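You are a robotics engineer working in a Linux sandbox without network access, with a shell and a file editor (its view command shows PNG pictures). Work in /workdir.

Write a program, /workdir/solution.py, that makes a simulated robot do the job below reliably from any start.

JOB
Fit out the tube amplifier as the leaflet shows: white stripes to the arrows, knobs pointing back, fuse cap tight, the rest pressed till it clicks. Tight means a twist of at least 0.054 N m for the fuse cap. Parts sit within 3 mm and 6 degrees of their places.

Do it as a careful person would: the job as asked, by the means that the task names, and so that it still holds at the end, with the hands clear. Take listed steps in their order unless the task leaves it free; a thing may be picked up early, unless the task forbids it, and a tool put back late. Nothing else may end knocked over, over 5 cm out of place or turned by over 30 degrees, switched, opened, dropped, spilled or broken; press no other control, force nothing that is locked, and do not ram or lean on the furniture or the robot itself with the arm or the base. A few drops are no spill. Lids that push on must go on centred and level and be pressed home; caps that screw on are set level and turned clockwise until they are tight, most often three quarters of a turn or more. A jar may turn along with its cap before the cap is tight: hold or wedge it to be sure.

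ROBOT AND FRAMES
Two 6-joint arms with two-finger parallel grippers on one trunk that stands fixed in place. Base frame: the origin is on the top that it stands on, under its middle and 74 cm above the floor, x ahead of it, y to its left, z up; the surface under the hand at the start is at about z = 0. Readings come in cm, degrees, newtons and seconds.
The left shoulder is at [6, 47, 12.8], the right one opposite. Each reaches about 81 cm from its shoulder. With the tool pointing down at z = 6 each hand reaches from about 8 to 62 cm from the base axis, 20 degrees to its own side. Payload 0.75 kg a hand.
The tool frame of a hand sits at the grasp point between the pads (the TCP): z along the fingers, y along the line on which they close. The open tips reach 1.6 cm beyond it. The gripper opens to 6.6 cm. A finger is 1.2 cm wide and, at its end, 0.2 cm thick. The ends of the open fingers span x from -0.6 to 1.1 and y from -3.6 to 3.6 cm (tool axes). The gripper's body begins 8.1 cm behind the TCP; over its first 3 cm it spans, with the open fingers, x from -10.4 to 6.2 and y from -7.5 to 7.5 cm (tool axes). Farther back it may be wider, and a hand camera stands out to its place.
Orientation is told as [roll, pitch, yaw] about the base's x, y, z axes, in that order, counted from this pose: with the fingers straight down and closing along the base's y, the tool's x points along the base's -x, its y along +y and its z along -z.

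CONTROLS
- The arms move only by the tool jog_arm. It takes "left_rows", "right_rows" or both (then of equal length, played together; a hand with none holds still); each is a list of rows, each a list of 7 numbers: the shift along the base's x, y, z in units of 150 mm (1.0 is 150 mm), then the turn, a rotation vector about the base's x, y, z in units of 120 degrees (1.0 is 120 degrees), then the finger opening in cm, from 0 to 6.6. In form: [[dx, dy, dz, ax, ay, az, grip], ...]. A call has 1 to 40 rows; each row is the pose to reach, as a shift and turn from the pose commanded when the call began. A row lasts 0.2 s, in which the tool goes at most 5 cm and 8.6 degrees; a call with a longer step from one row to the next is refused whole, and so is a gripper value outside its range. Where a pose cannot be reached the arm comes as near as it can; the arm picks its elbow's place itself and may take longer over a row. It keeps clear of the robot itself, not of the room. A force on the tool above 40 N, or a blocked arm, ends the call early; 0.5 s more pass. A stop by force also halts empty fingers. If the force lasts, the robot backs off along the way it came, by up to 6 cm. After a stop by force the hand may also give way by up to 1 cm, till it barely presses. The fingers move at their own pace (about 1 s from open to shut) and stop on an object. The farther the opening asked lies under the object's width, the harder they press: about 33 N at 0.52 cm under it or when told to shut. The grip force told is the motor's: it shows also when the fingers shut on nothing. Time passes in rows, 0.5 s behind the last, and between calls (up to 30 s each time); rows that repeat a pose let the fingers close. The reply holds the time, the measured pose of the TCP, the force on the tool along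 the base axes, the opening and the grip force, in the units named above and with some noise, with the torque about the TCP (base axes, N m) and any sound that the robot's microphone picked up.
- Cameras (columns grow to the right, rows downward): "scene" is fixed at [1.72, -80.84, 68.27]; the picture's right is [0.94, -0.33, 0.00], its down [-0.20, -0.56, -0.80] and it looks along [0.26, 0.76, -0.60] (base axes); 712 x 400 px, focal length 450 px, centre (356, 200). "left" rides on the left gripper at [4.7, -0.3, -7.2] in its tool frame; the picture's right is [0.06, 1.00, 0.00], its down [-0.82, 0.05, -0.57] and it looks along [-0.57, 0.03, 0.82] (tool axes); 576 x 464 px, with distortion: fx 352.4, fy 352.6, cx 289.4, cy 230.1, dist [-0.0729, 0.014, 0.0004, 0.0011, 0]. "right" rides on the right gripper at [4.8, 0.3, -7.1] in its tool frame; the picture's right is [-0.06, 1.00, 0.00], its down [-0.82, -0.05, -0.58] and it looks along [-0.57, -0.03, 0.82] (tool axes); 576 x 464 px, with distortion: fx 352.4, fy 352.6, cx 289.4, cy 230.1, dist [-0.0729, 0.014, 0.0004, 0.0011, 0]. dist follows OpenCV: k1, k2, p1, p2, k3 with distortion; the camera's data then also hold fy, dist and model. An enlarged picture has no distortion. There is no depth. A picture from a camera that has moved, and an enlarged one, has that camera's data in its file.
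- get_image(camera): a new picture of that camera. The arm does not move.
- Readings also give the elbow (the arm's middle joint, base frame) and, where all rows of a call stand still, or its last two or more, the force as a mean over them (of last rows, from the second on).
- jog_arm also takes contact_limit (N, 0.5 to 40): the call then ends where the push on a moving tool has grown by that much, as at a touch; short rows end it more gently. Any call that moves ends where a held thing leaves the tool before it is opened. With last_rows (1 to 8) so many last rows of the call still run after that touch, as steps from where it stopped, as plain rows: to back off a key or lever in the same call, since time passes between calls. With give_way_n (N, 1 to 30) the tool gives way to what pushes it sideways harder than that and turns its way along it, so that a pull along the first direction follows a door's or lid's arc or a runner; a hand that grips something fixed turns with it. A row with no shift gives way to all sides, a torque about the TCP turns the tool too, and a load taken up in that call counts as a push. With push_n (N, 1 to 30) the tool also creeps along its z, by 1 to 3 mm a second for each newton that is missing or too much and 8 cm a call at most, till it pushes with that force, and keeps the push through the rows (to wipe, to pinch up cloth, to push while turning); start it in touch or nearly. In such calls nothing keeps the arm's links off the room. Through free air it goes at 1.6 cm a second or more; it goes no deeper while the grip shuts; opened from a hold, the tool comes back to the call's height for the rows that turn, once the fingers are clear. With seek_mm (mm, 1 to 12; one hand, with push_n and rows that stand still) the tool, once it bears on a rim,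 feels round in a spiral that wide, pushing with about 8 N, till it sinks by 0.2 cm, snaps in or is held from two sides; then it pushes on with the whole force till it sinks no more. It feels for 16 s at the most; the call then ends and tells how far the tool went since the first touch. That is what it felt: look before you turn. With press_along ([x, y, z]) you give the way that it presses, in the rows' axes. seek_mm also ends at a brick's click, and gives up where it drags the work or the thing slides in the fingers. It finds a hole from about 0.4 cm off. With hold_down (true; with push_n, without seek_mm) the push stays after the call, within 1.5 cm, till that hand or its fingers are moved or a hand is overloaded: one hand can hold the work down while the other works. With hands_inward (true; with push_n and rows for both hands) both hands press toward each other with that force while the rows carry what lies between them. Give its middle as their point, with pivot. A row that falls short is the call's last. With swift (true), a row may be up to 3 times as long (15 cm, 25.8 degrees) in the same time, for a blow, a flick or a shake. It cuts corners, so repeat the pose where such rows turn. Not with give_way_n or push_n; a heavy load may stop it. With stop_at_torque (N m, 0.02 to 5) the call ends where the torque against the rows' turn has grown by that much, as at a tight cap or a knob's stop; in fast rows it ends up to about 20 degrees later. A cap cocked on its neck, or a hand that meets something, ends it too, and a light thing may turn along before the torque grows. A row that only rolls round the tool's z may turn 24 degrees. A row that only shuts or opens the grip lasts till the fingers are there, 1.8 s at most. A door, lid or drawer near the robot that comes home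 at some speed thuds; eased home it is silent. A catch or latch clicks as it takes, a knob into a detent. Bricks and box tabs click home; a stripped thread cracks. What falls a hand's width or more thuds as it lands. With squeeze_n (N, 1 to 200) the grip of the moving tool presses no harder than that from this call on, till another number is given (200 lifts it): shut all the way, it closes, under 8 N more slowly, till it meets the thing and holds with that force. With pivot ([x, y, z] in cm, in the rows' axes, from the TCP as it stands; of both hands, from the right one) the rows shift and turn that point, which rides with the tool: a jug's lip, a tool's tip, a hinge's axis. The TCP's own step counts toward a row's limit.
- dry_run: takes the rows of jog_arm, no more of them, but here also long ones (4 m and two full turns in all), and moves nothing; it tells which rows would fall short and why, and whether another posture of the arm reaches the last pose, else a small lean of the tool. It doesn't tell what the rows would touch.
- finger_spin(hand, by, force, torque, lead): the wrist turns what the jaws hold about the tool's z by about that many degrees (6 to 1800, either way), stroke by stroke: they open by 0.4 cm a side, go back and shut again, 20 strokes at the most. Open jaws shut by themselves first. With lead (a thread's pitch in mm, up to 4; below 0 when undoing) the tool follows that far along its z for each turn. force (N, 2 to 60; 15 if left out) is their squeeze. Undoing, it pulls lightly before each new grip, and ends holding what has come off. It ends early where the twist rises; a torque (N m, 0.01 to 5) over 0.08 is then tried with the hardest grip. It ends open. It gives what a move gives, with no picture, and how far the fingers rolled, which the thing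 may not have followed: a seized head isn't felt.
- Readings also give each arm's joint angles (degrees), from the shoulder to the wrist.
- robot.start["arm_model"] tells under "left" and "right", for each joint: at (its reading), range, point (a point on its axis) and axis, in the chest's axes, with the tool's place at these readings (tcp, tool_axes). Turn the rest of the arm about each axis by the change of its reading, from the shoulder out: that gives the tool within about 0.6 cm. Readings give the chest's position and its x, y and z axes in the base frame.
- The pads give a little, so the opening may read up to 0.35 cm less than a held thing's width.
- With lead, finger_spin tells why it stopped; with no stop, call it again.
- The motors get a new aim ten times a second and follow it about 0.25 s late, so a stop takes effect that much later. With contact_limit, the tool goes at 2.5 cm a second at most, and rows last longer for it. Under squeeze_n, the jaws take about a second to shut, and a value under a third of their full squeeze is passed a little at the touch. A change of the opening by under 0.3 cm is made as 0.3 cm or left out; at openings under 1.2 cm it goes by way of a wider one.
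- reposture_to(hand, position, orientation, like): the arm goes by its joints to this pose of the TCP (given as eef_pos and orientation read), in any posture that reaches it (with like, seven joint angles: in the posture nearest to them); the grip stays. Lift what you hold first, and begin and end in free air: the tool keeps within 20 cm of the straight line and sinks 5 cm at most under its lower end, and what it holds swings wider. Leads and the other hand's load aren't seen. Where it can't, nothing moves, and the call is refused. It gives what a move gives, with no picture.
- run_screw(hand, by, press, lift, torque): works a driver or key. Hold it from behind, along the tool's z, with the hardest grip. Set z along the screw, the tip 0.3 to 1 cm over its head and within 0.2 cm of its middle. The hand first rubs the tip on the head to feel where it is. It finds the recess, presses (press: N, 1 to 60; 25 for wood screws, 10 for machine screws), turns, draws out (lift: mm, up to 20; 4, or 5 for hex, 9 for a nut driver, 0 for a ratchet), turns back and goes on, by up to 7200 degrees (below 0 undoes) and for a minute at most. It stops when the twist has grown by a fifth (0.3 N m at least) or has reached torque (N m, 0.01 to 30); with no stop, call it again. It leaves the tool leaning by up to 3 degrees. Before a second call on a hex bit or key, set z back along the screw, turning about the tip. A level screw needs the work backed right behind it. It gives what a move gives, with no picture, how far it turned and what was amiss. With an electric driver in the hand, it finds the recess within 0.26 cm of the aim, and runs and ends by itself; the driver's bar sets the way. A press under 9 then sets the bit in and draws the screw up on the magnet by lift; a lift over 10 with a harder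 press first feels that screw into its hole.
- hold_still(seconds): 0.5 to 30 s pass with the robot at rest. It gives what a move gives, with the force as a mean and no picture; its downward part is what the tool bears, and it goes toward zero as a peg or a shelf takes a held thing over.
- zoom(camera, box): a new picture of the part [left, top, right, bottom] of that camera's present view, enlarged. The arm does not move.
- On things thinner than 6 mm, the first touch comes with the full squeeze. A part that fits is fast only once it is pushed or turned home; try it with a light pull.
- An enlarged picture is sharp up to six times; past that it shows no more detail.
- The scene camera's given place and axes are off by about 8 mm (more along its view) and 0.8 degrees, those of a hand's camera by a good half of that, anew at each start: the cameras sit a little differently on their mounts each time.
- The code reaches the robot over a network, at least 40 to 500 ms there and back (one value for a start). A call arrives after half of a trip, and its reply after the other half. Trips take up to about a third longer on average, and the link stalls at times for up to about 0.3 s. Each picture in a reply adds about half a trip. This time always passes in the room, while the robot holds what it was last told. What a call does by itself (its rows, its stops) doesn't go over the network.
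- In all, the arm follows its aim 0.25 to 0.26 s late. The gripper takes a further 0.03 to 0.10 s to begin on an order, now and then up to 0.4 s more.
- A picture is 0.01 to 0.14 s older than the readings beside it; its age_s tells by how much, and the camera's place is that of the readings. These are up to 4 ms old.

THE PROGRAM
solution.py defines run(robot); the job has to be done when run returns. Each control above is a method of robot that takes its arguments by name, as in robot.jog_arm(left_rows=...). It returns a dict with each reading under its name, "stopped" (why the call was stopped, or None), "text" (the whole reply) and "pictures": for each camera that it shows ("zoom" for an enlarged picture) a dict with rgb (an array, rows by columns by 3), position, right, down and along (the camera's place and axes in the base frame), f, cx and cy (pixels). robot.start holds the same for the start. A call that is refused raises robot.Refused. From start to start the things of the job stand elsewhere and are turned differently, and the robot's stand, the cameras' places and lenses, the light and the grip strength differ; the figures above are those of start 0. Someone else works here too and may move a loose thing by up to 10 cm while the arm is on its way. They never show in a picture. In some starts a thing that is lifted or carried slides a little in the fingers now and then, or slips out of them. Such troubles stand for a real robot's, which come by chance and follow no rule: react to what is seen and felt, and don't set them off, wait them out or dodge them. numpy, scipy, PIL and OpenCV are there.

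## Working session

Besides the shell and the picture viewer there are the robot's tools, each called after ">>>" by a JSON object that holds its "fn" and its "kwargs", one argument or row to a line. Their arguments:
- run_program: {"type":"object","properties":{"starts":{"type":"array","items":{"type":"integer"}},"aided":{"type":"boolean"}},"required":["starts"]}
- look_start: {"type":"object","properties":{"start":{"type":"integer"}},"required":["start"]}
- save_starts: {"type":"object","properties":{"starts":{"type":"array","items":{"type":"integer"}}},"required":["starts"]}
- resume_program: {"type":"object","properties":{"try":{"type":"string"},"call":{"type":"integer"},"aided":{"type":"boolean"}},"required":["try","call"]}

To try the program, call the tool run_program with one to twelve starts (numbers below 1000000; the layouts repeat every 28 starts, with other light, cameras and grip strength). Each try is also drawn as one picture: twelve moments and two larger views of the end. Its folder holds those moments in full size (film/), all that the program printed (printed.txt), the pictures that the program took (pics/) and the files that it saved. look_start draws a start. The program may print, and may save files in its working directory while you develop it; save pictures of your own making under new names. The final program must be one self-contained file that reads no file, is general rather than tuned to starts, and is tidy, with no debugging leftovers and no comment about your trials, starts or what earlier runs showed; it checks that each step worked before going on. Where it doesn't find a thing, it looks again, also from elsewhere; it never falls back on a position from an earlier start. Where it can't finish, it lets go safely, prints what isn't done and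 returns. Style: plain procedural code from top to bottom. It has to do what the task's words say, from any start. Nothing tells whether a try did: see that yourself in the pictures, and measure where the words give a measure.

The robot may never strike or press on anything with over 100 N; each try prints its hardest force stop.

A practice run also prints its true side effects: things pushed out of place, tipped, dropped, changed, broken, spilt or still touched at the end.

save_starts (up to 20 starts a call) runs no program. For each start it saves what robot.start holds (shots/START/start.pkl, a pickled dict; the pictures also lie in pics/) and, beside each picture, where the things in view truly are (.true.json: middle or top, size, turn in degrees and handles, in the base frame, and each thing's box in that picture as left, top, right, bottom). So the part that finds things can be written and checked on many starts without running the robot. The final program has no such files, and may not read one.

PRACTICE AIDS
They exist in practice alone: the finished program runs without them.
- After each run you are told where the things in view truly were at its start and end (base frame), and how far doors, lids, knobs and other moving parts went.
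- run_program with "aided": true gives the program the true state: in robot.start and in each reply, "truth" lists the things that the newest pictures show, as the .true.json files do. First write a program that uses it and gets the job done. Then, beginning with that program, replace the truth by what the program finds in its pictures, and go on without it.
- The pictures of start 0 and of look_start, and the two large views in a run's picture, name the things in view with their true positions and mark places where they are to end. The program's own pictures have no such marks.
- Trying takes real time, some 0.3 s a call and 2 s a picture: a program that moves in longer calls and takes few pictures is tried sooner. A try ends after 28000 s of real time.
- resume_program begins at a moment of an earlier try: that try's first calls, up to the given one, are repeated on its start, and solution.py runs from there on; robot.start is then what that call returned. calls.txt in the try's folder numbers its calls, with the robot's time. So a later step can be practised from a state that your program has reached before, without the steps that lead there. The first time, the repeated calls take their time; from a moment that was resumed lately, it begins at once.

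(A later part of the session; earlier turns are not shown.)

>>> {"fn": "run_program", "kwargs": {
  "starts": [57,58,60,68,70,72,75,78,81],
  "aided": true
}}

```text
start 57: the program ran to its end; ended at 580 s after 216 calls; force stops 0; side effects: none; picture: runs/040_start57/film.png
truly, at the start (base frame, cm): amplifier chassis middle [22.5, -8.0, 5.9], turned -90.0 degrees; filter capacitor middle [8.6, 30.9, 1.8], turned -49.0 degrees; brown-based rectifier tube middle [37.1, -5.8, 2.1], turned -132.0 degrees; black-based power tube middle [39.3, 1.3, 1.6], turned -138.0 degrees; black-based power tube middle [40.4, 15.3, 1.6], turned -104.0 degrees; small preamp tube middle [38.2, 6.5, 1.0], turned 8.0 degrees; small preamp tube middle [30.8, 33.0, 1.0], turned -134.0 degrees; tube shield middle [37.4, -26.4, 1.4], turned -163.0 degrees; tube shield middle [42.9, -45.6, 1.4], turned -82.0 degrees; fuse cap middle [45.1, -35.8, 1.4], turned -107.0 degrees; pilot lamp jewel middle [9.4, -24.0, 0.9], turned 140.0 degrees; pointer knob middle [20.0, -29.5, 1.0], turned 65.0 degrees; drilled tube block middle [22.5, 20.1, 1.0], turned -67.0 degrees
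truly, at the end (base frame, cm): amplifier chassis middle [22.5, -8.0, 5.9], turned -90.0 degrees; glass fuse middle [15.6, 17.1, 2.0], turned -67.0 degrees; filter capacitor middle [8.6, 30.9, 1.8], turned -49.0 degrees; brown-based rectifier tube middle [37.1, -5.8, 2.1], turned -132.0 degrees; black-based power tube middle [39.3, 1.3, 1.6], turned -138.0 degrees; black-based power tube middle [40.4, 15.3, 1.6], turned -104.0 degrees; small preamp tube middle [38.2, 6.5, 1.0], turned 8.0 degrees; small preamp tube middle [30.8, 33.0, 1.0], turned -134.0 degrees; tube shield middle [37.4, -26.4, 1.4], turned -163.0 degrees; tube shield middle [42.9, -45.6, 1.4], turned -82.0 degrees; fuse cap middle [45.1, -35.8, 1.4], turned -107.0 degrees; pilot lamp jewel middle [9.4, -24.0, 0.9], turned 140.0 degrees; pointer knob middle [20.0, -29.5, 1.0], turned 65.0 degrees; drilled tube block middle [22.5, 20.1, 1.0], turned -67.0 degrees
capacitor: the left camera cannot get a view of the capacitor | capacitor: the left camera cannot get a view of the capacitor | capacitor: the left camera cannot get a view of the capacitor | capacitor: the left camera cannot get a view of the capacitor | capacitor: the left camera cannot get a view of the capacitor | Not done: capacitor, rectifier, power, power, preamp, preamp, shield,  | calls 217 cpu 108 rss 276

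start 58: the program ran to its end; ended at 2096 s after 778 calls; force stops 0; side effects: none; picture: runs/040_start58/film.png
truly, at the start (base frame, cm): amplifier chassis middle [31.6, -7.5, 5.9], turned -89.0 degrees; filter capacitor middle [41.4, 33.8, 1.8], turned 91.0 degrees; brown-based rectifier tube middle [54.6, 21.2, 2.1], turned 45.0 degrees; black-based power tube middle [17.6, 32.6, 1.6], turned -124.0 degrees; black-based power tube middle [48.2, -12.2, 1.6], turned -100.0 degrees; small preamp tube middle [21.5, 18.5, 1.0], turned -104.0 degrees; small preamp tube middle [21.1, 13.0, 1.0], turned 53.0 degrees; tube shield middle [35.6, -41.0, 1.4], turned 148.0 degrees; tube shield middle [52.4, -39.1, 1.4], turned -158.0 degrees; fuse cap middle [29.6, -30.8, 1.4], turned 71.0 degrees; pilot lamp jewel middle [40.5, -26.7, 0.9], turned -72.0 degrees; pointer knob middle [48.7, -19.5, 1.0], turned -33.0 degrees; pointer knob middle [16.6, -36.1, 1.0], turned -75.0 degrees; drilled tube block middle [33.0, 18.6, 1.0], turned -86.0 degrees; amplifier leaflet middle [66.0, -12.0, 13.3], turned -86.0 degrees
truly, at the end (base frame, cm): amplifier chassis middle [31.6, -7.5, 5.9], turned -89.0 degrees; filter capacitor middle [38.5, -17.4, 9.5], turned -88.0 degrees; brown-based rectifier tube middle [31.5, -20.3, 11.3], turned -89.0 degrees; black-based power tube middle [31.4, -7.1, 10.1], turned -90.0 degrees; small preamp tube middle [31.2, 5.3, 8.1], turned 91.0 degrees; tube shield middle [31.2, 5.3, 8.2], turned -179.0 degrees; tube shield middle [31.3, -0.7, 8.3], turned 161.0 degrees; fuse cap middle [29.6, -30.8, 1.4], turned 71.0 degrees; pilot lamp jewel middle [40.5, -26.7, 0.9], turned -72.0 degrees; pointer knob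 middle [16.6, -36.1, 1.0], turned -75.0 degrees; drilled tube block middle [33.0, 18.6, 1.0], turned -86.0 degrees
shield: there is no way to press on the shield | shield: there is no way to press on the shield | shield: there is no way to press on the shield | shield: there is no way to press on the shield | shield: there is no way to press on the shield | Not done: shield, fuse, cap, jewel, knob, knob | calls 779 cpu 59 rss 242

start 60: the program ran to its end; ended at 1804 s after 744 calls; force stops 0; side effects: none; picture: runs/040_start60/film.png
truly, at the start (base frame, cm): amplifier chassis middle [34.7, -1.4, 5.9], turned -90.0 degrees; glass fuse middle [21.5, 24.5, 2.0], turned -90.0 degrees; filter capacitor middle [13.9, 19.1, 1.8], turned -146.0 degrees; brown-based rectifier tube middle [28.2, 38.8, 2.1], turned 122.0 degrees; black-based power tube middle [21.7, 34.2, 4.8], turned 144.0 degrees; small preamp tube middle [15.4, 33.3, 1.0], turned 102.0 degrees; small preamp tube middle [43.1, 22.5, 1.0], turned -82.0 degrees; tube shield middle [25.5, -29.5, 1.4], turned -12.0 degrees; tube shield middle [9.3, -33.1, 1.4], turned -15.0 degrees; fuse cap middle [19.3, -32.9, 1.4], turned 84.0 degrees; pointer knob middle [41.1, -26.7, 1.0], turned 139.0 degrees; pointer knob middle [51.7, -21.2, 1.0], turned 85.0 degrees; drilled tube block middle [29.0, 24.5, 1.0], turned -90.0 degrees; amplifier leaflet middle [60.4, 6.9, 13.3], turned -89.0 degrees
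truly, at the end (base frame, cm): amplifier chassis middle [34.7, -1.4, 5.9], turned -90.0 degrees; glass fuse middle [21.5, 24.5, 2.0], turned -90.0 degrees; filter capacitor middle [41.6, -11.4, 9.5], turned -91.0 degrees; brown-based rectifier tube middle [34.5, -14.2, 11.3], turned -90.0 degrees; black-based power tube middle [34.5, -7.4, 10.1], turned -91.0 degrees; black-based power tube middle [34.5, -1.0, 10.1], turned -89.0 degrees; small preamp tube middle [34.5, 5.4, 8.1], turned -75.0 degrees; tube shield middle [34.5, 11.4, 8.3], turned -108.0 degrees; tube shield middle [9.3, -33.1, 1.4], turned -15.0 degrees; fuse cap middle [19.3, -32.9, 1.4], turned 84.0 degrees; pilot lamp jewel middle [20.6, 6.5, 0.9], turned 23.0 degrees; pointer knob middle [41.1, -26.7, 1.0], turned 139.0 degrees; pointer knob middle [51.7, -21.2, 1.0], turned 85.0 degrees; drilled tube block middle [29.0, 24.5, 1.0], turned -90.0 degrees
preamp: no loose preamp is to be seen | shield: there is no way to press on the shield | shield: there is no way to press on the shield | shield: there is no way to press on the shield | shield: there is no way to press on the shield | shield: there is no way to press on the shield | Not done: shield, shield, fuse, cap, jewel, knob, knob | calls 745 cpu 67 rss 259

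start 68: the program ran to its end; ended at 2029 s after 849 calls; force stops 0; side effects: none; picture: runs/040_start68/film.png
truly, at the start (base frame, cm): amplifier chassis middle [29.5, -6.6, 5.9], turned -89.0 degrees; glass fuse middle [25.2, 19.7, 2.0], turned -88.0 degrees; filter capacitor middle [35.9, 36.8, 1.8], turned -61.0 degrees; brown-based rectifier tube middle [53.3, 19.2, 2.1], turned -9.0 degrees; black-based power tube middle [46.3, -5.1, 1.6], turned -69.0 degrees; black-based power tube middle [39.5, 17.2, 5.5], turned 75.0 degrees; small preamp tube middle [18.5, 20.9, 1.0], turned 65.0 degrees; small preamp tube middle [30.6, 37.3, 1.0], turned 31.0 degrees; tube shield middle [47.7, -19.6, 1.4], turned -165.0 degrees; tube shield middle [12.1, -19.7, 1.4], turned -105.0 degrees; fuse cap middle [13.8, -33.7, 1.4], turned -94.0 degrees; pointer knob middle [41.2, -29.8, 1.0], turned 165.0 degrees; pointer knob middle [28.6, -35.4, 1.0], turned -149.0 degrees; drilled tube block middle [32.7, 20.0, 1.0], turned -88.0 degrees; amplifier leaflet middle [65.3, -7.9, 13.3], turned -87.0 degrees
truly, at the end (base frame, cm): amplifier chassis middle [29.5, -6.6, 5.9], turned -89.0 degrees; filter capacitor middle [36.5, -16.5, 9.5], turned -88.0 degrees; brown-based rectifier tube middle [29.6, -19.4, 11.3], turned -88.0 degrees; black-based power tube middle [29.4, -12.6, 10.1], turned -88.0 degrees; black-based power tube middle [29.3, -6.2, 10.1], turned -89.0 degrees; small preamp tube middle [29.1, 0.2, 8.1], turned 167.0 degrees; tube shield middle [47.7, -19.6, 1.4], turned -165.0 degrees; tube shield middle [29.1, 6.4, 9.0], turned 106.0 degrees; fuse cap middle [13.8, -33.7, 1.4], turned -94.0 degrees; pilot lamp jewel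 middle [21.0, -35.0, 0.9], turned 117.0 degrees; pointer knob middle [41.2, -29.8, 1.0], turned 165.0 degrees; pointer knob middle [28.6, -35.4, 1.0], turned -149.0 degrees; drilled tube block middle [32.7, 20.0, 1.0], turned -88.0 degrees
power: no grasp of the power that would fit it has come about | shield: there is no way to press on the shield | shield: there is no way to press on the shield | shield: there is no way to press on the shield | shield: there is no way to press on the shield | shield: there is no way to press on the shield | Not done: shield, shield, fuse, cap, jewel, knob, knob | calls 850 cpu 68 rss 258

start 70: the program ran to its end; ended at 3895 s after 1493 calls; force stops 4, the hardest at 43 N; side effects: none; picture: runs/040_start70/film.png
truly, at the start (base frame, cm): amplifier chassis middle [21.0, -9.1, 5.9], turned -88.0 degrees; filter capacitor middle [-1.8, 23.9, 1.8], turned 115.0 degrees; brown-based rectifier tube middle [39.6, 9.8, 2.1], turned -14.0 degrees; black-based power tube middle [8.3, 20.4, 1.6], turned -14.0 degrees; black-based power tube middle [15.7, 32.1, 1.6], turned 59.0 degrees; small preamp tube middle [21.7, 10.8, 1.0], turned 170.0 degrees; small preamp tube middle [7.4, 13.4, 1.0], turned 34.0 degrees; tube shield middle [33.4, -30.6, 1.4], turned -114.0 degrees; tube shield middle [36.9, -4.1, 1.4], turned 47.0 degrees; fuse cap middle [15.2, -33.5, 1.4], turned -107.0 degrees; pilot lamp jewel middle [37.4, -37.7, 0.9], turned 162.0 degrees; pointer knob middle [27.4, -40.2, 1.0], turned -75.0 degrees; pointer knob middle [7.2, -31.9, 1.0], turned -151.0 degrees; drilled tube block middle [24.0, 19.5, 1.0], turned -90.0 degrees; amplifier leaflet middle [55.7, -11.5, 13.3], turned -90.0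 degrees
truly, at the end (base frame, cm): amplifier chassis middle [21.0, -9.1, 5.9], turned -88.0 degrees; filter capacitor middle [28.1, -18.8, 9.5], turned -88.0 degrees; brown-based rectifier tube middle [21.3, -21.9, 11.3], turned -87.0 degrees; black-based power tube middle [20.8, -8.7, 10.1], turned -84.0 degrees; black-based power tube middle [21.0, -15.1, 10.1], turned -85.0 degrees; small preamp tube middle [20.6, -2.3, 8.1], turned 17.0 degrees; tube shield middle [20.4, 3.7, 8.2], turned 168.0 degrees; tube shield middle [20.6, -2.3, 8.2], turned 74.0 degrees; fuse cap middle [14.6, -20.5, 7.4], turned -171.0 degrees; pilot lamp jewel middle [14.4, -13.3, 6.3], turned -115.0 degrees; pointer knob middle [14.1, 2.2, 6.6], turned -89.0 degrees; pointer knob middle [14.3, -5.3, 6.6], turned -87.0 degrees; drilled tube block middle [24.0, 19.5, 1.0], turned -90.0 degrees
power: there is no free way for the right arm | jewel: there is no free way for the right arm | All parts are fitted. | calls 1494 cpu 88 rss 247

start 72: the program ran to its end; ended at 2527 s after 1088 calls; force stops 0; side effects: none; picture: runs/040_start72/film.png
truly, at the start (base frame, cm): amplifier chassis middle [27.5, -3.0, 5.9], turned -90.0 degrees; filter capacitor middle [49.6, 15.2, 1.8], turned -177.0 degrees; brown-based rectifier tube middle [46.9, 33.8, 2.1], turned -134.0 degrees; black-based power tube middle [33.5, 39.6, 1.6], turned -43.0 degrees; black-based power tube middle [0.7, 10.5, 1.6], turned 116.0 degrees; small preamp tube middle [14.2, 4.7, 1.0], turned 73.0 degrees; small preamp tube middle [52.4, 26.6, 1.1], turned -33.0 degrees; tube shield middle [11.6, -3.5, 1.4], turned 152.0 degrees; tube shield middle [10.4, -16.6, 1.4], turned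 99.0 degrees; fuse cap middle [18.3, -34.3, 1.4], turned -82.0 degrees; pilot lamp jewel middle [0.6, -18.5, 0.9], turned -64.0 degrees; pointer knob middle [41.0, -24.9, 1.0], turned 137.0 degrees; pointer knob middle [29.9, -28.7, 1.0], turned -5.0 degrees; drilled tube block middle [29.0, 24.5, 1.0], turned -90.0 degrees; amplifier leaflet middle [61.0, -13.4, 13.3], turned -92.0 degrees
truly, at the end (base frame, cm): amplifier chassis middle [27.5, -3.0, 5.9], turned -90.0 degrees; glass fuse middle [21.5, 24.5, 2.0], turned -90.0 degrees; filter capacitor middle [34.3, -13.0, 9.5], turned -90.0 degrees; brown-based rectifier tube middle [27.3, -15.8, 11.3], turned -90.0 degrees; black-based power tube middle [27.3, -2.6, 10.1], turned -89.0 degrees; black-based power tube middle [27.3, -9.0, 10.1], turned -88.0 degrees; small preamp tube middle [27.3, 3.8, 8.1], turned -149.0 degrees; tube shield middle [10.8, 5.4, 3.0], turned -179.0 degrees; tube shield middle [27.3, 9.8, 8.2], turned -165.0 degrees; fuse cap middle [18.3, -34.3, 1.4], turned -82.0 degrees; pilot lamp jewel middle [0.6, -18.5, 0.9], turned -64.0 degrees; pointer knob middle [41.0, -24.9, 1.0], turned 137.0 degrees; pointer knob middle [29.9, -28.7, 1.0], turned -5.0 degrees; drilled tube block middle [29.0, 24.5, 1.0], turned -90.0 degrees
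capacitor: the capacitor is no longer where it was seen | capacitor: the capacitor slipped out of the fingers | preamp: there is no free way for the right arm | shield: the shield stops 6.0 cm from its seat | shield: the shield stops 5.6 cm from its seat | shield: the shield is no longer where it was seen | shield: the shield is no longer where it was seen | shield: no loose shield is to be seen | Not done: shield, fuse, cap, jewel, knob, knob | calls 1089 cpu 124 rss 279

start 75: the program ran to its end; ended at 3877 s after 1680 calls; force stops 0; side effects: none; picture: runs/040_start75/film.png
truly, at the start (base frame, cm): amplifier chassis middle [32.7, 10.0, 5.9], turned 89.0 degrees; filter capacitor middle [46.7, 13.8, 1.8], turned -176.0 degrees; brown-based rectifier tube middle [12.3, 25.1, 2.1], turned -158.0 degrees; black-based power tube middle [49.8, 7.1, 1.6], turned 106.0 degrees; black-based power tube middle [23.7, 52.3, 1.6], turned 65.0 degrees; small preamp tube middle [49.6, 28.6, 1.0], turned -148.0 degrees; small preamp tube middle [46.2, 23.6, 1.0], turned -144.0 degrees; tube shield middle [15.2, 9.3, 1.4], turned -45.0 degrees; tube shield middle [40.9, -22.7, 1.4], turned -88.0 degrees; fuse cap middle [26.8, -12.0, 1.4], turned -177.0 degrees; pilot lamp jewel middle [49.6, -14.3, 0.9], turned 93.0 degrees; pointer knob middle [51.4, -5.0, 1.0], turned 130.0 degrees; pointer knob middle [30.4, -17.3, 1.0], turned 65.0 degrees; drilled tube block middle [34.4, 38.1, 1.0], turned -89.0 degrees; amplifier leaflet middle [65.7, 8.5, 13.3], turned -88.0 degrees
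truly, at the end (base frame, cm): amplifier chassis middle [32.7, 10.0, 5.9], turned 89.0 degrees; filter capacitor middle [26.1, 20.1, 9.5], turned 88.0 degrees; brown-based rectifier tube middle [33.2, 22.8, 11.3], turned 90.0 degrees; black-based power tube middle [33.0, 16.0, 10.1], turned 89.0 degrees; black-based power tube middle [32.9, 9.6, 10.1], turned 85.0 degrees; tube shield middle [32.7, 3.2, 8.2], turned 13.0 degrees; tube shield middle [32.6, -2.8, 8.2], turned -61.0 degrees; fuse cap middle [39.7, 21.0, 7.4], turned -142.0 degrees; pilot lamp jewel middle [39.6, 13.8, 6.3], turned -154.0 degrees; pointer knob middle [39.2, 5.8, 6.6], turned 91.0 degrees; pointer knob middle [39.0, -1.7, 6.6], turned 90.0 degrees; drilled tube block middle [34.4, 38.1, 1.0], turned -89.0 degrees
shield: the shield slipped out of the fingers | cap: the fingers shut to 0.0 cm, which is not the cap | knob: the right hand is held up on its way | All parts are fitted. | calls 1681 cpu 105 rss 278

start 78: the program ran to its end; ended at 1994 s after 803 calls; force stops 0; side effects: none; picture: runs/040_start78/film.png
truly, at the start (base frame, cm): amplifier chassis middle [35.6, -0.8, 5.9], turned 178.0 degrees; glass fuse middle [26.5, 19.5, 2.0], turned -90.0 degrees; filter capacitor middle [11.7, 15.1, 1.8], turned -31.0 degrees; brown-based rectifier tube middle [49.5, 15.2, 2.1], turned 61.0 degrees; black-based power tube middle [45.7, 33.3, 1.6], turned -63.0 degrees; black-based power tube middle [31.0, 33.8, 1.6], turned -85.0 degrees; small preamp tube middle [47.2, 23.1, 1.0], turned 112.0 degrees; small preamp tube middle [25.7, 39.3, 1.0], turned 87.0 degrees; tube shield middle [29.1, -18.9, 1.4], turned 119.0 degrees; tube shield middle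 [15.4, -16.3, 1.4], turned -12.0 degrees; fuse cap middle [32.1, -40.5, 1.4], turned 126.0 degrees; pilot lamp jewel middle [50.9, -25.5, 0.9], turned 129.0 degrees; pointer knob middle [36.6, -25.5, 1.0], turned 149.0 degrees; pointer knob middle [34.3, -48.6, 1.0], turned 148.0 degrees; drilled tube block middle [34.0, 19.5, 1.0], turned -90.0 degrees; amplifier leaflet middle [66.9, -7.0, 13.3], turned -91.0 degrees
truly, at the end (base frame, cm): amplifier chassis middle [35.6, -0.8, 5.9], turned 178.0 degrees; glass fuse middle [26.5, 19.5, 2.0], turned -90.0 degrees; filter capacitor middle [25.4, -7.4, 9.5], turned 179.0 degrees; brown-based rectifier tube middle [22.8, -0.2, 11.3], turned 179.0 degrees; black-based power tube middle [36.0, -0.6, 10.1], turned 178.0 degrees; black-based power tube middle [29.6, -0.4, 10.1], turned 178.0 degrees; small preamp tube middle [42.4, -0.8, 8.1], turned 90.0 degrees; tube shield middle [29.1, -18.9, 1.4], turned 119.0 degrees; tube shield middle [48.4, -1.0, 8.3], turned -97.0 degrees; fuse cap middle [32.1, -40.5, 1.4], turned 126.0 degrees; pointer knob middle [36.6, -25.5, 1.0], turned 149.0 degrees; pointer knob middle [34.3, -48.6, 1.0], turned 148.0 degrees; drilled tube block middle [34.0, 19.5, 1.0], turned -90.0 degrees
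shield: there is no way to press on the shield | shield: there is no way to press on the shield | shield: there is no way to press on the shield | shield: there is no way to press on the shield | shield: there is no way to press on the shield | Not done: shield, shield, fuse, cap, jewel, knob, knob | calls 804 cpu 60 rss 256

start 81: the program ran to its end; ended at 79 s after 33 calls; force stops 0; side effects: none; picture: runs/040_start81/film.png
truly, at the start (base frame, cm): amplifier chassis middle [30.2, 13.4, 5.9], turned -91.0 degrees; filter capacitor middle [21.9, 54.8, 1.8], turned 106.0 degrees; brown-based rectifier tube middle [48.3, 18.9, 2.1], turned -7.0 degrees; black-based power tube middle [48.7, 25.9, 1.6], turned 76.0 degrees; black-based power tube middle [27.9, 52.0, 1.6], turned -90.0 degrees; small preamp tube middle [41.6, 47.7, 1.0], turned 153.0 degrees; small preamp tube middle [18.6, 38.9, 1.0], turned 87.0 degrees; tube shield middle [7.1, -10.2, 1.4], turned -174.0 degrees; tube shield middle [48.0, 1.7, 1.4], turned -71.0 degrees; fuse cap middle [16.2, 5.8, 1.4], turned -103.0 degrees; pilot lamp jewel middle [22.0, -18.9, 0.9], turned 84.0 degrees; pointer knob middle [33.4, -13.0, 1.0], turned -44.0 degrees; pointer knob middle [18.4, -13.7, 1.0], turned 107.0 degrees; drilled tube block middle [29.5, 38.5, 1.0], turned -90.0 degrees; amplifier leaflet middle [66.0, 8.9, 13.3], turned -86.0 degrees
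truly, at the end (base frame, cm): amplifier chassis middle [30.2, 13.4, 5.9], turned -91.0 degrees; filter capacitor middle [21.9, 54.8, 1.8], turned 106.0 degrees; brown-based rectifier tube middle [48.3, 18.9, 2.1], turned -7.0 degrees; black-based power tube middle [48.7, 25.9, 1.6], turned 76.0 degrees; black-based power tube middle [27.9, 52.0, 1.6], turned -90.0 degrees; small preamp tube middle [41.6, 47.7, 1.0], turned 153.0 degrees; small preamp tube middle [18.6, 38.9, 1.0], turned 87.0 degrees; tube shield middle [7.1, -10.2, 1.4], turned -174.0 degrees; tube shield middle [48.0, 1.7, 1.4], turned -71.0 degrees; fuse cap middle [16.2, 5.8, 1.4], turned -103.0 degrees; pilot lamp jewel middle [22.0, -18.9, 0.9], turned 84.0 degrees; pointer knob middle [33.4, -13.0, 1.0], turned -44.0 degrees; pointer knob middle [18.4, -13.7, 1.0], turned 107.0 degrees; drilled tube block middle [29.5, 38.5, 1.0], turned -90.0 degrees
ady
    calibrate_on_chassis(overview)
    ~~~~~~~~~~~~~~~~~~~~^^^^^^^^^^
  File "solution.py", line 1394, in calibrate_on_chassis
    pictures = photograph_chassis('left') + photograph_chassis('right') + overview
               ~~~~~~~~~~~~~~~~~~^^^^^^^^
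  File "solution.py", line 1346, in photograph_chassis
    weights, chosen = np.array([3, 2, 1.5, 1, 1.5, 0.7]), [q[0]]
                                                           ~^^^
IndexError: index 0 is out of bounds for axis 0 with size 0

Traceback (most recent call last): | IndexError: index 0 is out of bounds for axis 0 with size 0 | calls 34 cpu 2 rss 171
```

```bash
cd /workdir; for s in 58 60 68 78 70 75; do echo "--- $s"; grep -v "relook\|heard: snap\|twist\|checkpoint" runs/040_start$s/debug.txt | awk '/== shield/{p=1} /== fuse/{p=0} p' | grep -v "^     dab \[-0. -0.\]\|rest fit\|== shield [1-4]\|no way to press" | cut -c1-240 | head -14; done
```

```text
--- 58
== shield 0
  pick right h3.5/t45/a0 1.2 2.6
  hover right 1.3 [ 79.  38.  55. -45.  79.  86.]
  held 0.69 None [ 0.54 -0.74 -0.04 -0.01  0.03  0.05] [ 0.36 -0.05  0.07] t1 y-179
   6.08:1(0.13) 5.61:0(0.18) 5.13:0(0.17) 
   5.13:0 4.11:-0(0.16) 3.30:1(0.14) 2.57:2(0.14) 1.61:1(0.18) 1.05:1(0.21) 0.75:4(0.25) 0.74:10(0.21) 0.78:10 0.13:3(0.15) 0.05:13(0.18) 0.02:16 0.04:14 -0.01:20 0.01:17 -0.09:25(0.14) CLICK
== shield 0
  pick right h4.8/t30/a180 1.2 3.5
  hover right 0.8 [ 73.  33.  56. -31.  89. -91.]
  held 0.67 None [ 0.52 -0.67 -0.14  0.32  0.08 -0.18] [0.03 0.03 0.05] t0 y166
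   6.09:-2 5.43:-1(0.16) 5.25:-0(0.21) 
   5.25:-0 4.70:2 3.97:-1(0.15) 3.22:2(0.11) 2.34:2 1.44:1 0.91:2 0.80:9(0.11) 0.81:8 0.80:11 0.78:11 0.77:20 0.75:23 0.74:24 0.73:27 0.54:30 
  held 0.65 None [-0.03 -2.17  0.36  0.11 -0.05  0.23] [0.05 0.09 0.  ] t0 y166
  no click at [-0.01 -0.19  0.8 ]
--- 60
== shield 0
  pick right h4.9/t45/a0 1.2 2.9
  hover right 1.6 [63. 31. 65. -0. 41.  6.]
  held 0.78 None [ 0.05 -0.67 -0.07  0.08  0.04 -0.01] [ 0.16 -0.    0.07] t2 y-120
   5.95:-0 5.54:0(0.19) 5.24:-0 
   5.24:-0 4.40:1 3.38:2 2.44:2 1.55:2 0.78:6(0.12) 0.77:2 0.76:7 0.77:10 0.75:15 0.74:19 0.70:23 0.69:26 0.68:28 0.67:30 
  held 0.69 None [ 0.76 -1.14 -0.18  0.13  0.07  0.05] [ 0.15  0.05 -0.  ] t1 y-121
  no click at [-0.08 -0.08  0.7 ]
  stands 0.71 [   0.03    0.11 -120.43   -0.05    0.04    0.11] [ 0.14  0.07 -0.01] t0 y-108
  stands 0.73 [   0.28   -0.58 -120.43   -0.01    0.      0.13] [ 0.13  0.08 -0.03] t0 y-108
  stands 0.77 [   0.14   -0.53 -120.43    0.01    0.07    0.14] [ 0.11  0.02 -0.04] t0 y-108
  stands 0.75 [   0.14   -0.36 -120.43    0.      0.03    0.14] [ 0.11  0.06 -0.04] t0 y-108
  stands 0.75 [   0.18   -0.31 -120.43   -0.      0.04    0.15] [ 0.11  0.05 -0.05] t0 y-108
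== letting go 0
--- 68
== shield 0
  pick right h0.9/t90/a180 1.2 3.9
  held 0.78 None [-0.11 -0.06  0.15 -0.    0.09 -0.  ] [0.02 0.07 0.02] t67 y-93
  pass left h4.8/t0/a90 3.2 [40. -2. 18.]
  hover left 0.4 [-60.  23.  66.   1.  92. -78.]
  held 0.72 None [ 0.09 -0.04 -0.04 -0.05  0.   -0.07] [ 0.13  0.02 -0.01] t0 y106
   6.02:1 5.46:-0(0.20) 5.10:0(0.22) 
   5.10:0 3.93:0 3.12:-0 2.36:1 1.47:1 0.76:2 0.74:12 0.74:13 0.74:13 0.75:16 0.73:24 0.72:20 0.71:25 0.59:26 0.00:26 -0.48:24 -1.30:23(0.15) 
  held 0.56 None [-0.26 -1.68 -0.1   0.14 -0.05 -0.06] [0.13 0.14 2.11] t0 y107
  no click at [-0.04  0.19 -1.11]
  stands 0.55 [ -1.04   1.16 105.06   0.1    0.18  -1.49] [0.03 0.06 2.29] t1 y106
  stands 0.56 [ -1.46   0.55 105.05   0.13   0.19  -1.43] [0.03 0.05 2.23] t1 y106
  stands 0.54 [ -0.59  -0.08 105.05   0.13   0.21  -1.36] [0.02 0.09 2.16] t1 y106
  stands 0.54 [ -1.62  -1.29 105.04   0.19   0.21  -1.67] [0.03 0.1  2.47] t1 y106
--- 78
== shield 0
  pick right h4.9/t45/a180 1.2 3.1
  hover right 1.3 [ 36.  36.  58.  40.  61. 116.]
  held 0.69 None [-0.28  0.34  0.64  0.   -0.01 -0.32] [ 0.07 -0.04  0.08] t1 y-92
   5.81:0 5.42:1 4.84:-1(0.22) 
   4.84:-1 3.70:-0 2.76:1 1.94:1 1.36:1 0.88:3 0.73:6 0.73:6 0.73:6 0.72:14 0.71:18 0.69:19 0.68:23 0.67:26 0.65:30 
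  held 0.62 None [ 0.58 -0.97  0.06  0.06  0.05  0.04] [ 0.09 -0.07  0.07] t1 y-92
  no click at [-0.16 -0.03  0.73]
  stands 0.72 [ 0.43 -0.09 -0.08 -0.01  0.02  0.15] [ 0.11 -0.06 -0.05] t0 y-97
  stands 0.66 [ 0.45 -0.31 -0.08  0.07 -0.05  0.1 ] [ 0.04  0.01 -0.  ] t0 y-97
  stands 0.68 [ 0.29 -0.35 -0.08  0.14 -0.09  0.13] [-0.02  0.05 -0.03] t0 y-97
  stands 0.68 [-0.49  0.26 -0.08  0.09 -0.13  0.1 ] [-0.01  0.05 -0.  ] t0 y-97
  stands 0.66 [-0.18 -0.1  -0.08  0.05 -0.14  0.12] [ 0.05  0.07 -0.02] t0 y-97
== letting go 0
--- 70
== shield 0
  pick right h4.9/t45/a0 1.2 2.5
  hover right 1.3 [ 90.  31.  66. -45.  84.  92.]
  held 0.7 None [-0.83  0.2  -0.26  0.21 -0.05 -0.1 ] [ 0.18  0.13 -0.02] t0 y-178
   5.98:-0 5.54:2 5.47:-1 5.31:1 4.80:0(0.12) 
   4.80:0 3.78:2 2.88:2(0.11) 1.74:2(0.11) 0.86:2 0.81:10 0.81:10 0.81:12 0.80:17 0.78:21 0.77:20 0.76:24 0.76:32 
  held 0.67 None [ 1.01 -0.72 -0.28  0.04  0.09  0.01] [0.14 0.08 0.01] t1 y-178
  no click at [ 0.06 -0.1   0.79]
  stands 0.71 [   0.63    1.1  -179.89    0.02   -0.15    0.81] [ 0.14  0.1  -0.01] t1 y-178
  top left 0 0.7
  [789 jog_arm] stopped in row 4 (left hand): the force on the tool passed its limit at 40 N (the readings are from after the stop); the commanded pose is now the measured one 
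   0.74:-1 0.15:0(0.17) 0.05:7 0.04:12 0.03:15 0.03:15 0.03:18 0.04:19 0.03:22 0.03:30 0.03:36 
  stands 0.72 [   0.96    1.47 -179.88    0.02   -0.15    0.83] [ 0.15  0.12 -0.03] t1 y-178
  top left 0 0.6
--- 75
== shield 0
  pick right h4.8/t30/a180 1.2 2.5
  hover right 0.8 [ 48.  23.  72.  29.  75. 108.]
  held 0.71 None [ 0.41  1.1  -0.3  -0.17  0.12 -0.24] [-0.06 -0.13  0.11] t1 y-61
   6.00:0 5.85:2 5.62:0 5.26:0 
   5.26:0 4.41:1 3.58:1(0.11) 2.58:1 1.76:-0(0.11) 0.85:1 0.30:2 0.09:4 0.08:7 0.06:10 0.07:11 0.06:14 0.05:20 0.04:22 0.04:25 0.02:25 -0.11:28 CLICK
== shield 0
  pick left h0.9/t90/a180 1.2 4.1
  [899 jog_arm] stopped in row 7 (left hand): the held thing left the tool; the commanded pose is now the measured one 
shield: the shield slipped out of the fingers
  pick left h0.9/t90/a0 1.2 4.1
  held 0.73 None [ 1.1   0.92  0.24  0.3  -0.15 -0.03] [-0.19  0.13  0.02] t38 y130
  pass right h4.8/t15/a90 3.3 [31.  4. 18.]
  hover right 0.5 [ 58.  38.  42.  10.  88. 139.]
```

```bash
cd /workdir; wc -l src/*.py; ls; ls runs | tail -15; cat dev/build.sh
```

```text
   177 src/01_geometry.py
   131 src/02_space.py
   199 src/03_motion.py
   109 src/04_pictures.py
   218 src/05_chassis.py
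   116 src/06_parts.py
   180 src/07_finding.py
   160 src/08_fitting.py
   123 src/09_setup.py
   180 src/10_looking.py
   154 src/11_planning.py
   191 src/12_handling.py
   187 src/13_seating.py
   145 src/14_job.py
  2270 total
backup
dev
pics
runs
shots
solution.py
src
start0
view
037_start5
038_start28
038_start31
038_start34
038_start39
039_start34
040_start57
040_start58
040_start60
040_start68
040_start70
040_start72
040_start75
040_start78
040_start81
#!/bin/bash
# build.sh [experiment.py|-]  (no argument: the final program, without the lines marked DEBUG)
cd /workdir
cat src/*.py > dev/lib0.py
(cat dev/lib0.py; echo "
def checkpoint(name): pass
def truth_of(part): return None
def dif(a,b): return (difference(a,b)/[DEG,DEG,DEG,1,1,1]).round(2)
def describe(G): return ''") > dev/lib.py
if [ -z "$1" ]; then grep -v '# DEBUG' dev/lib0.py > solution.py; elif [ "$1" = "-" ]; then cat dev/lib0.py dev/wrap.py > solution.py; else cat dev/lib0.py "$1" dev/wrap.py > solution.py; fi
python3 -c "import ast;ast.parse(open('solution.py').read())" && wc -l solution.py
```

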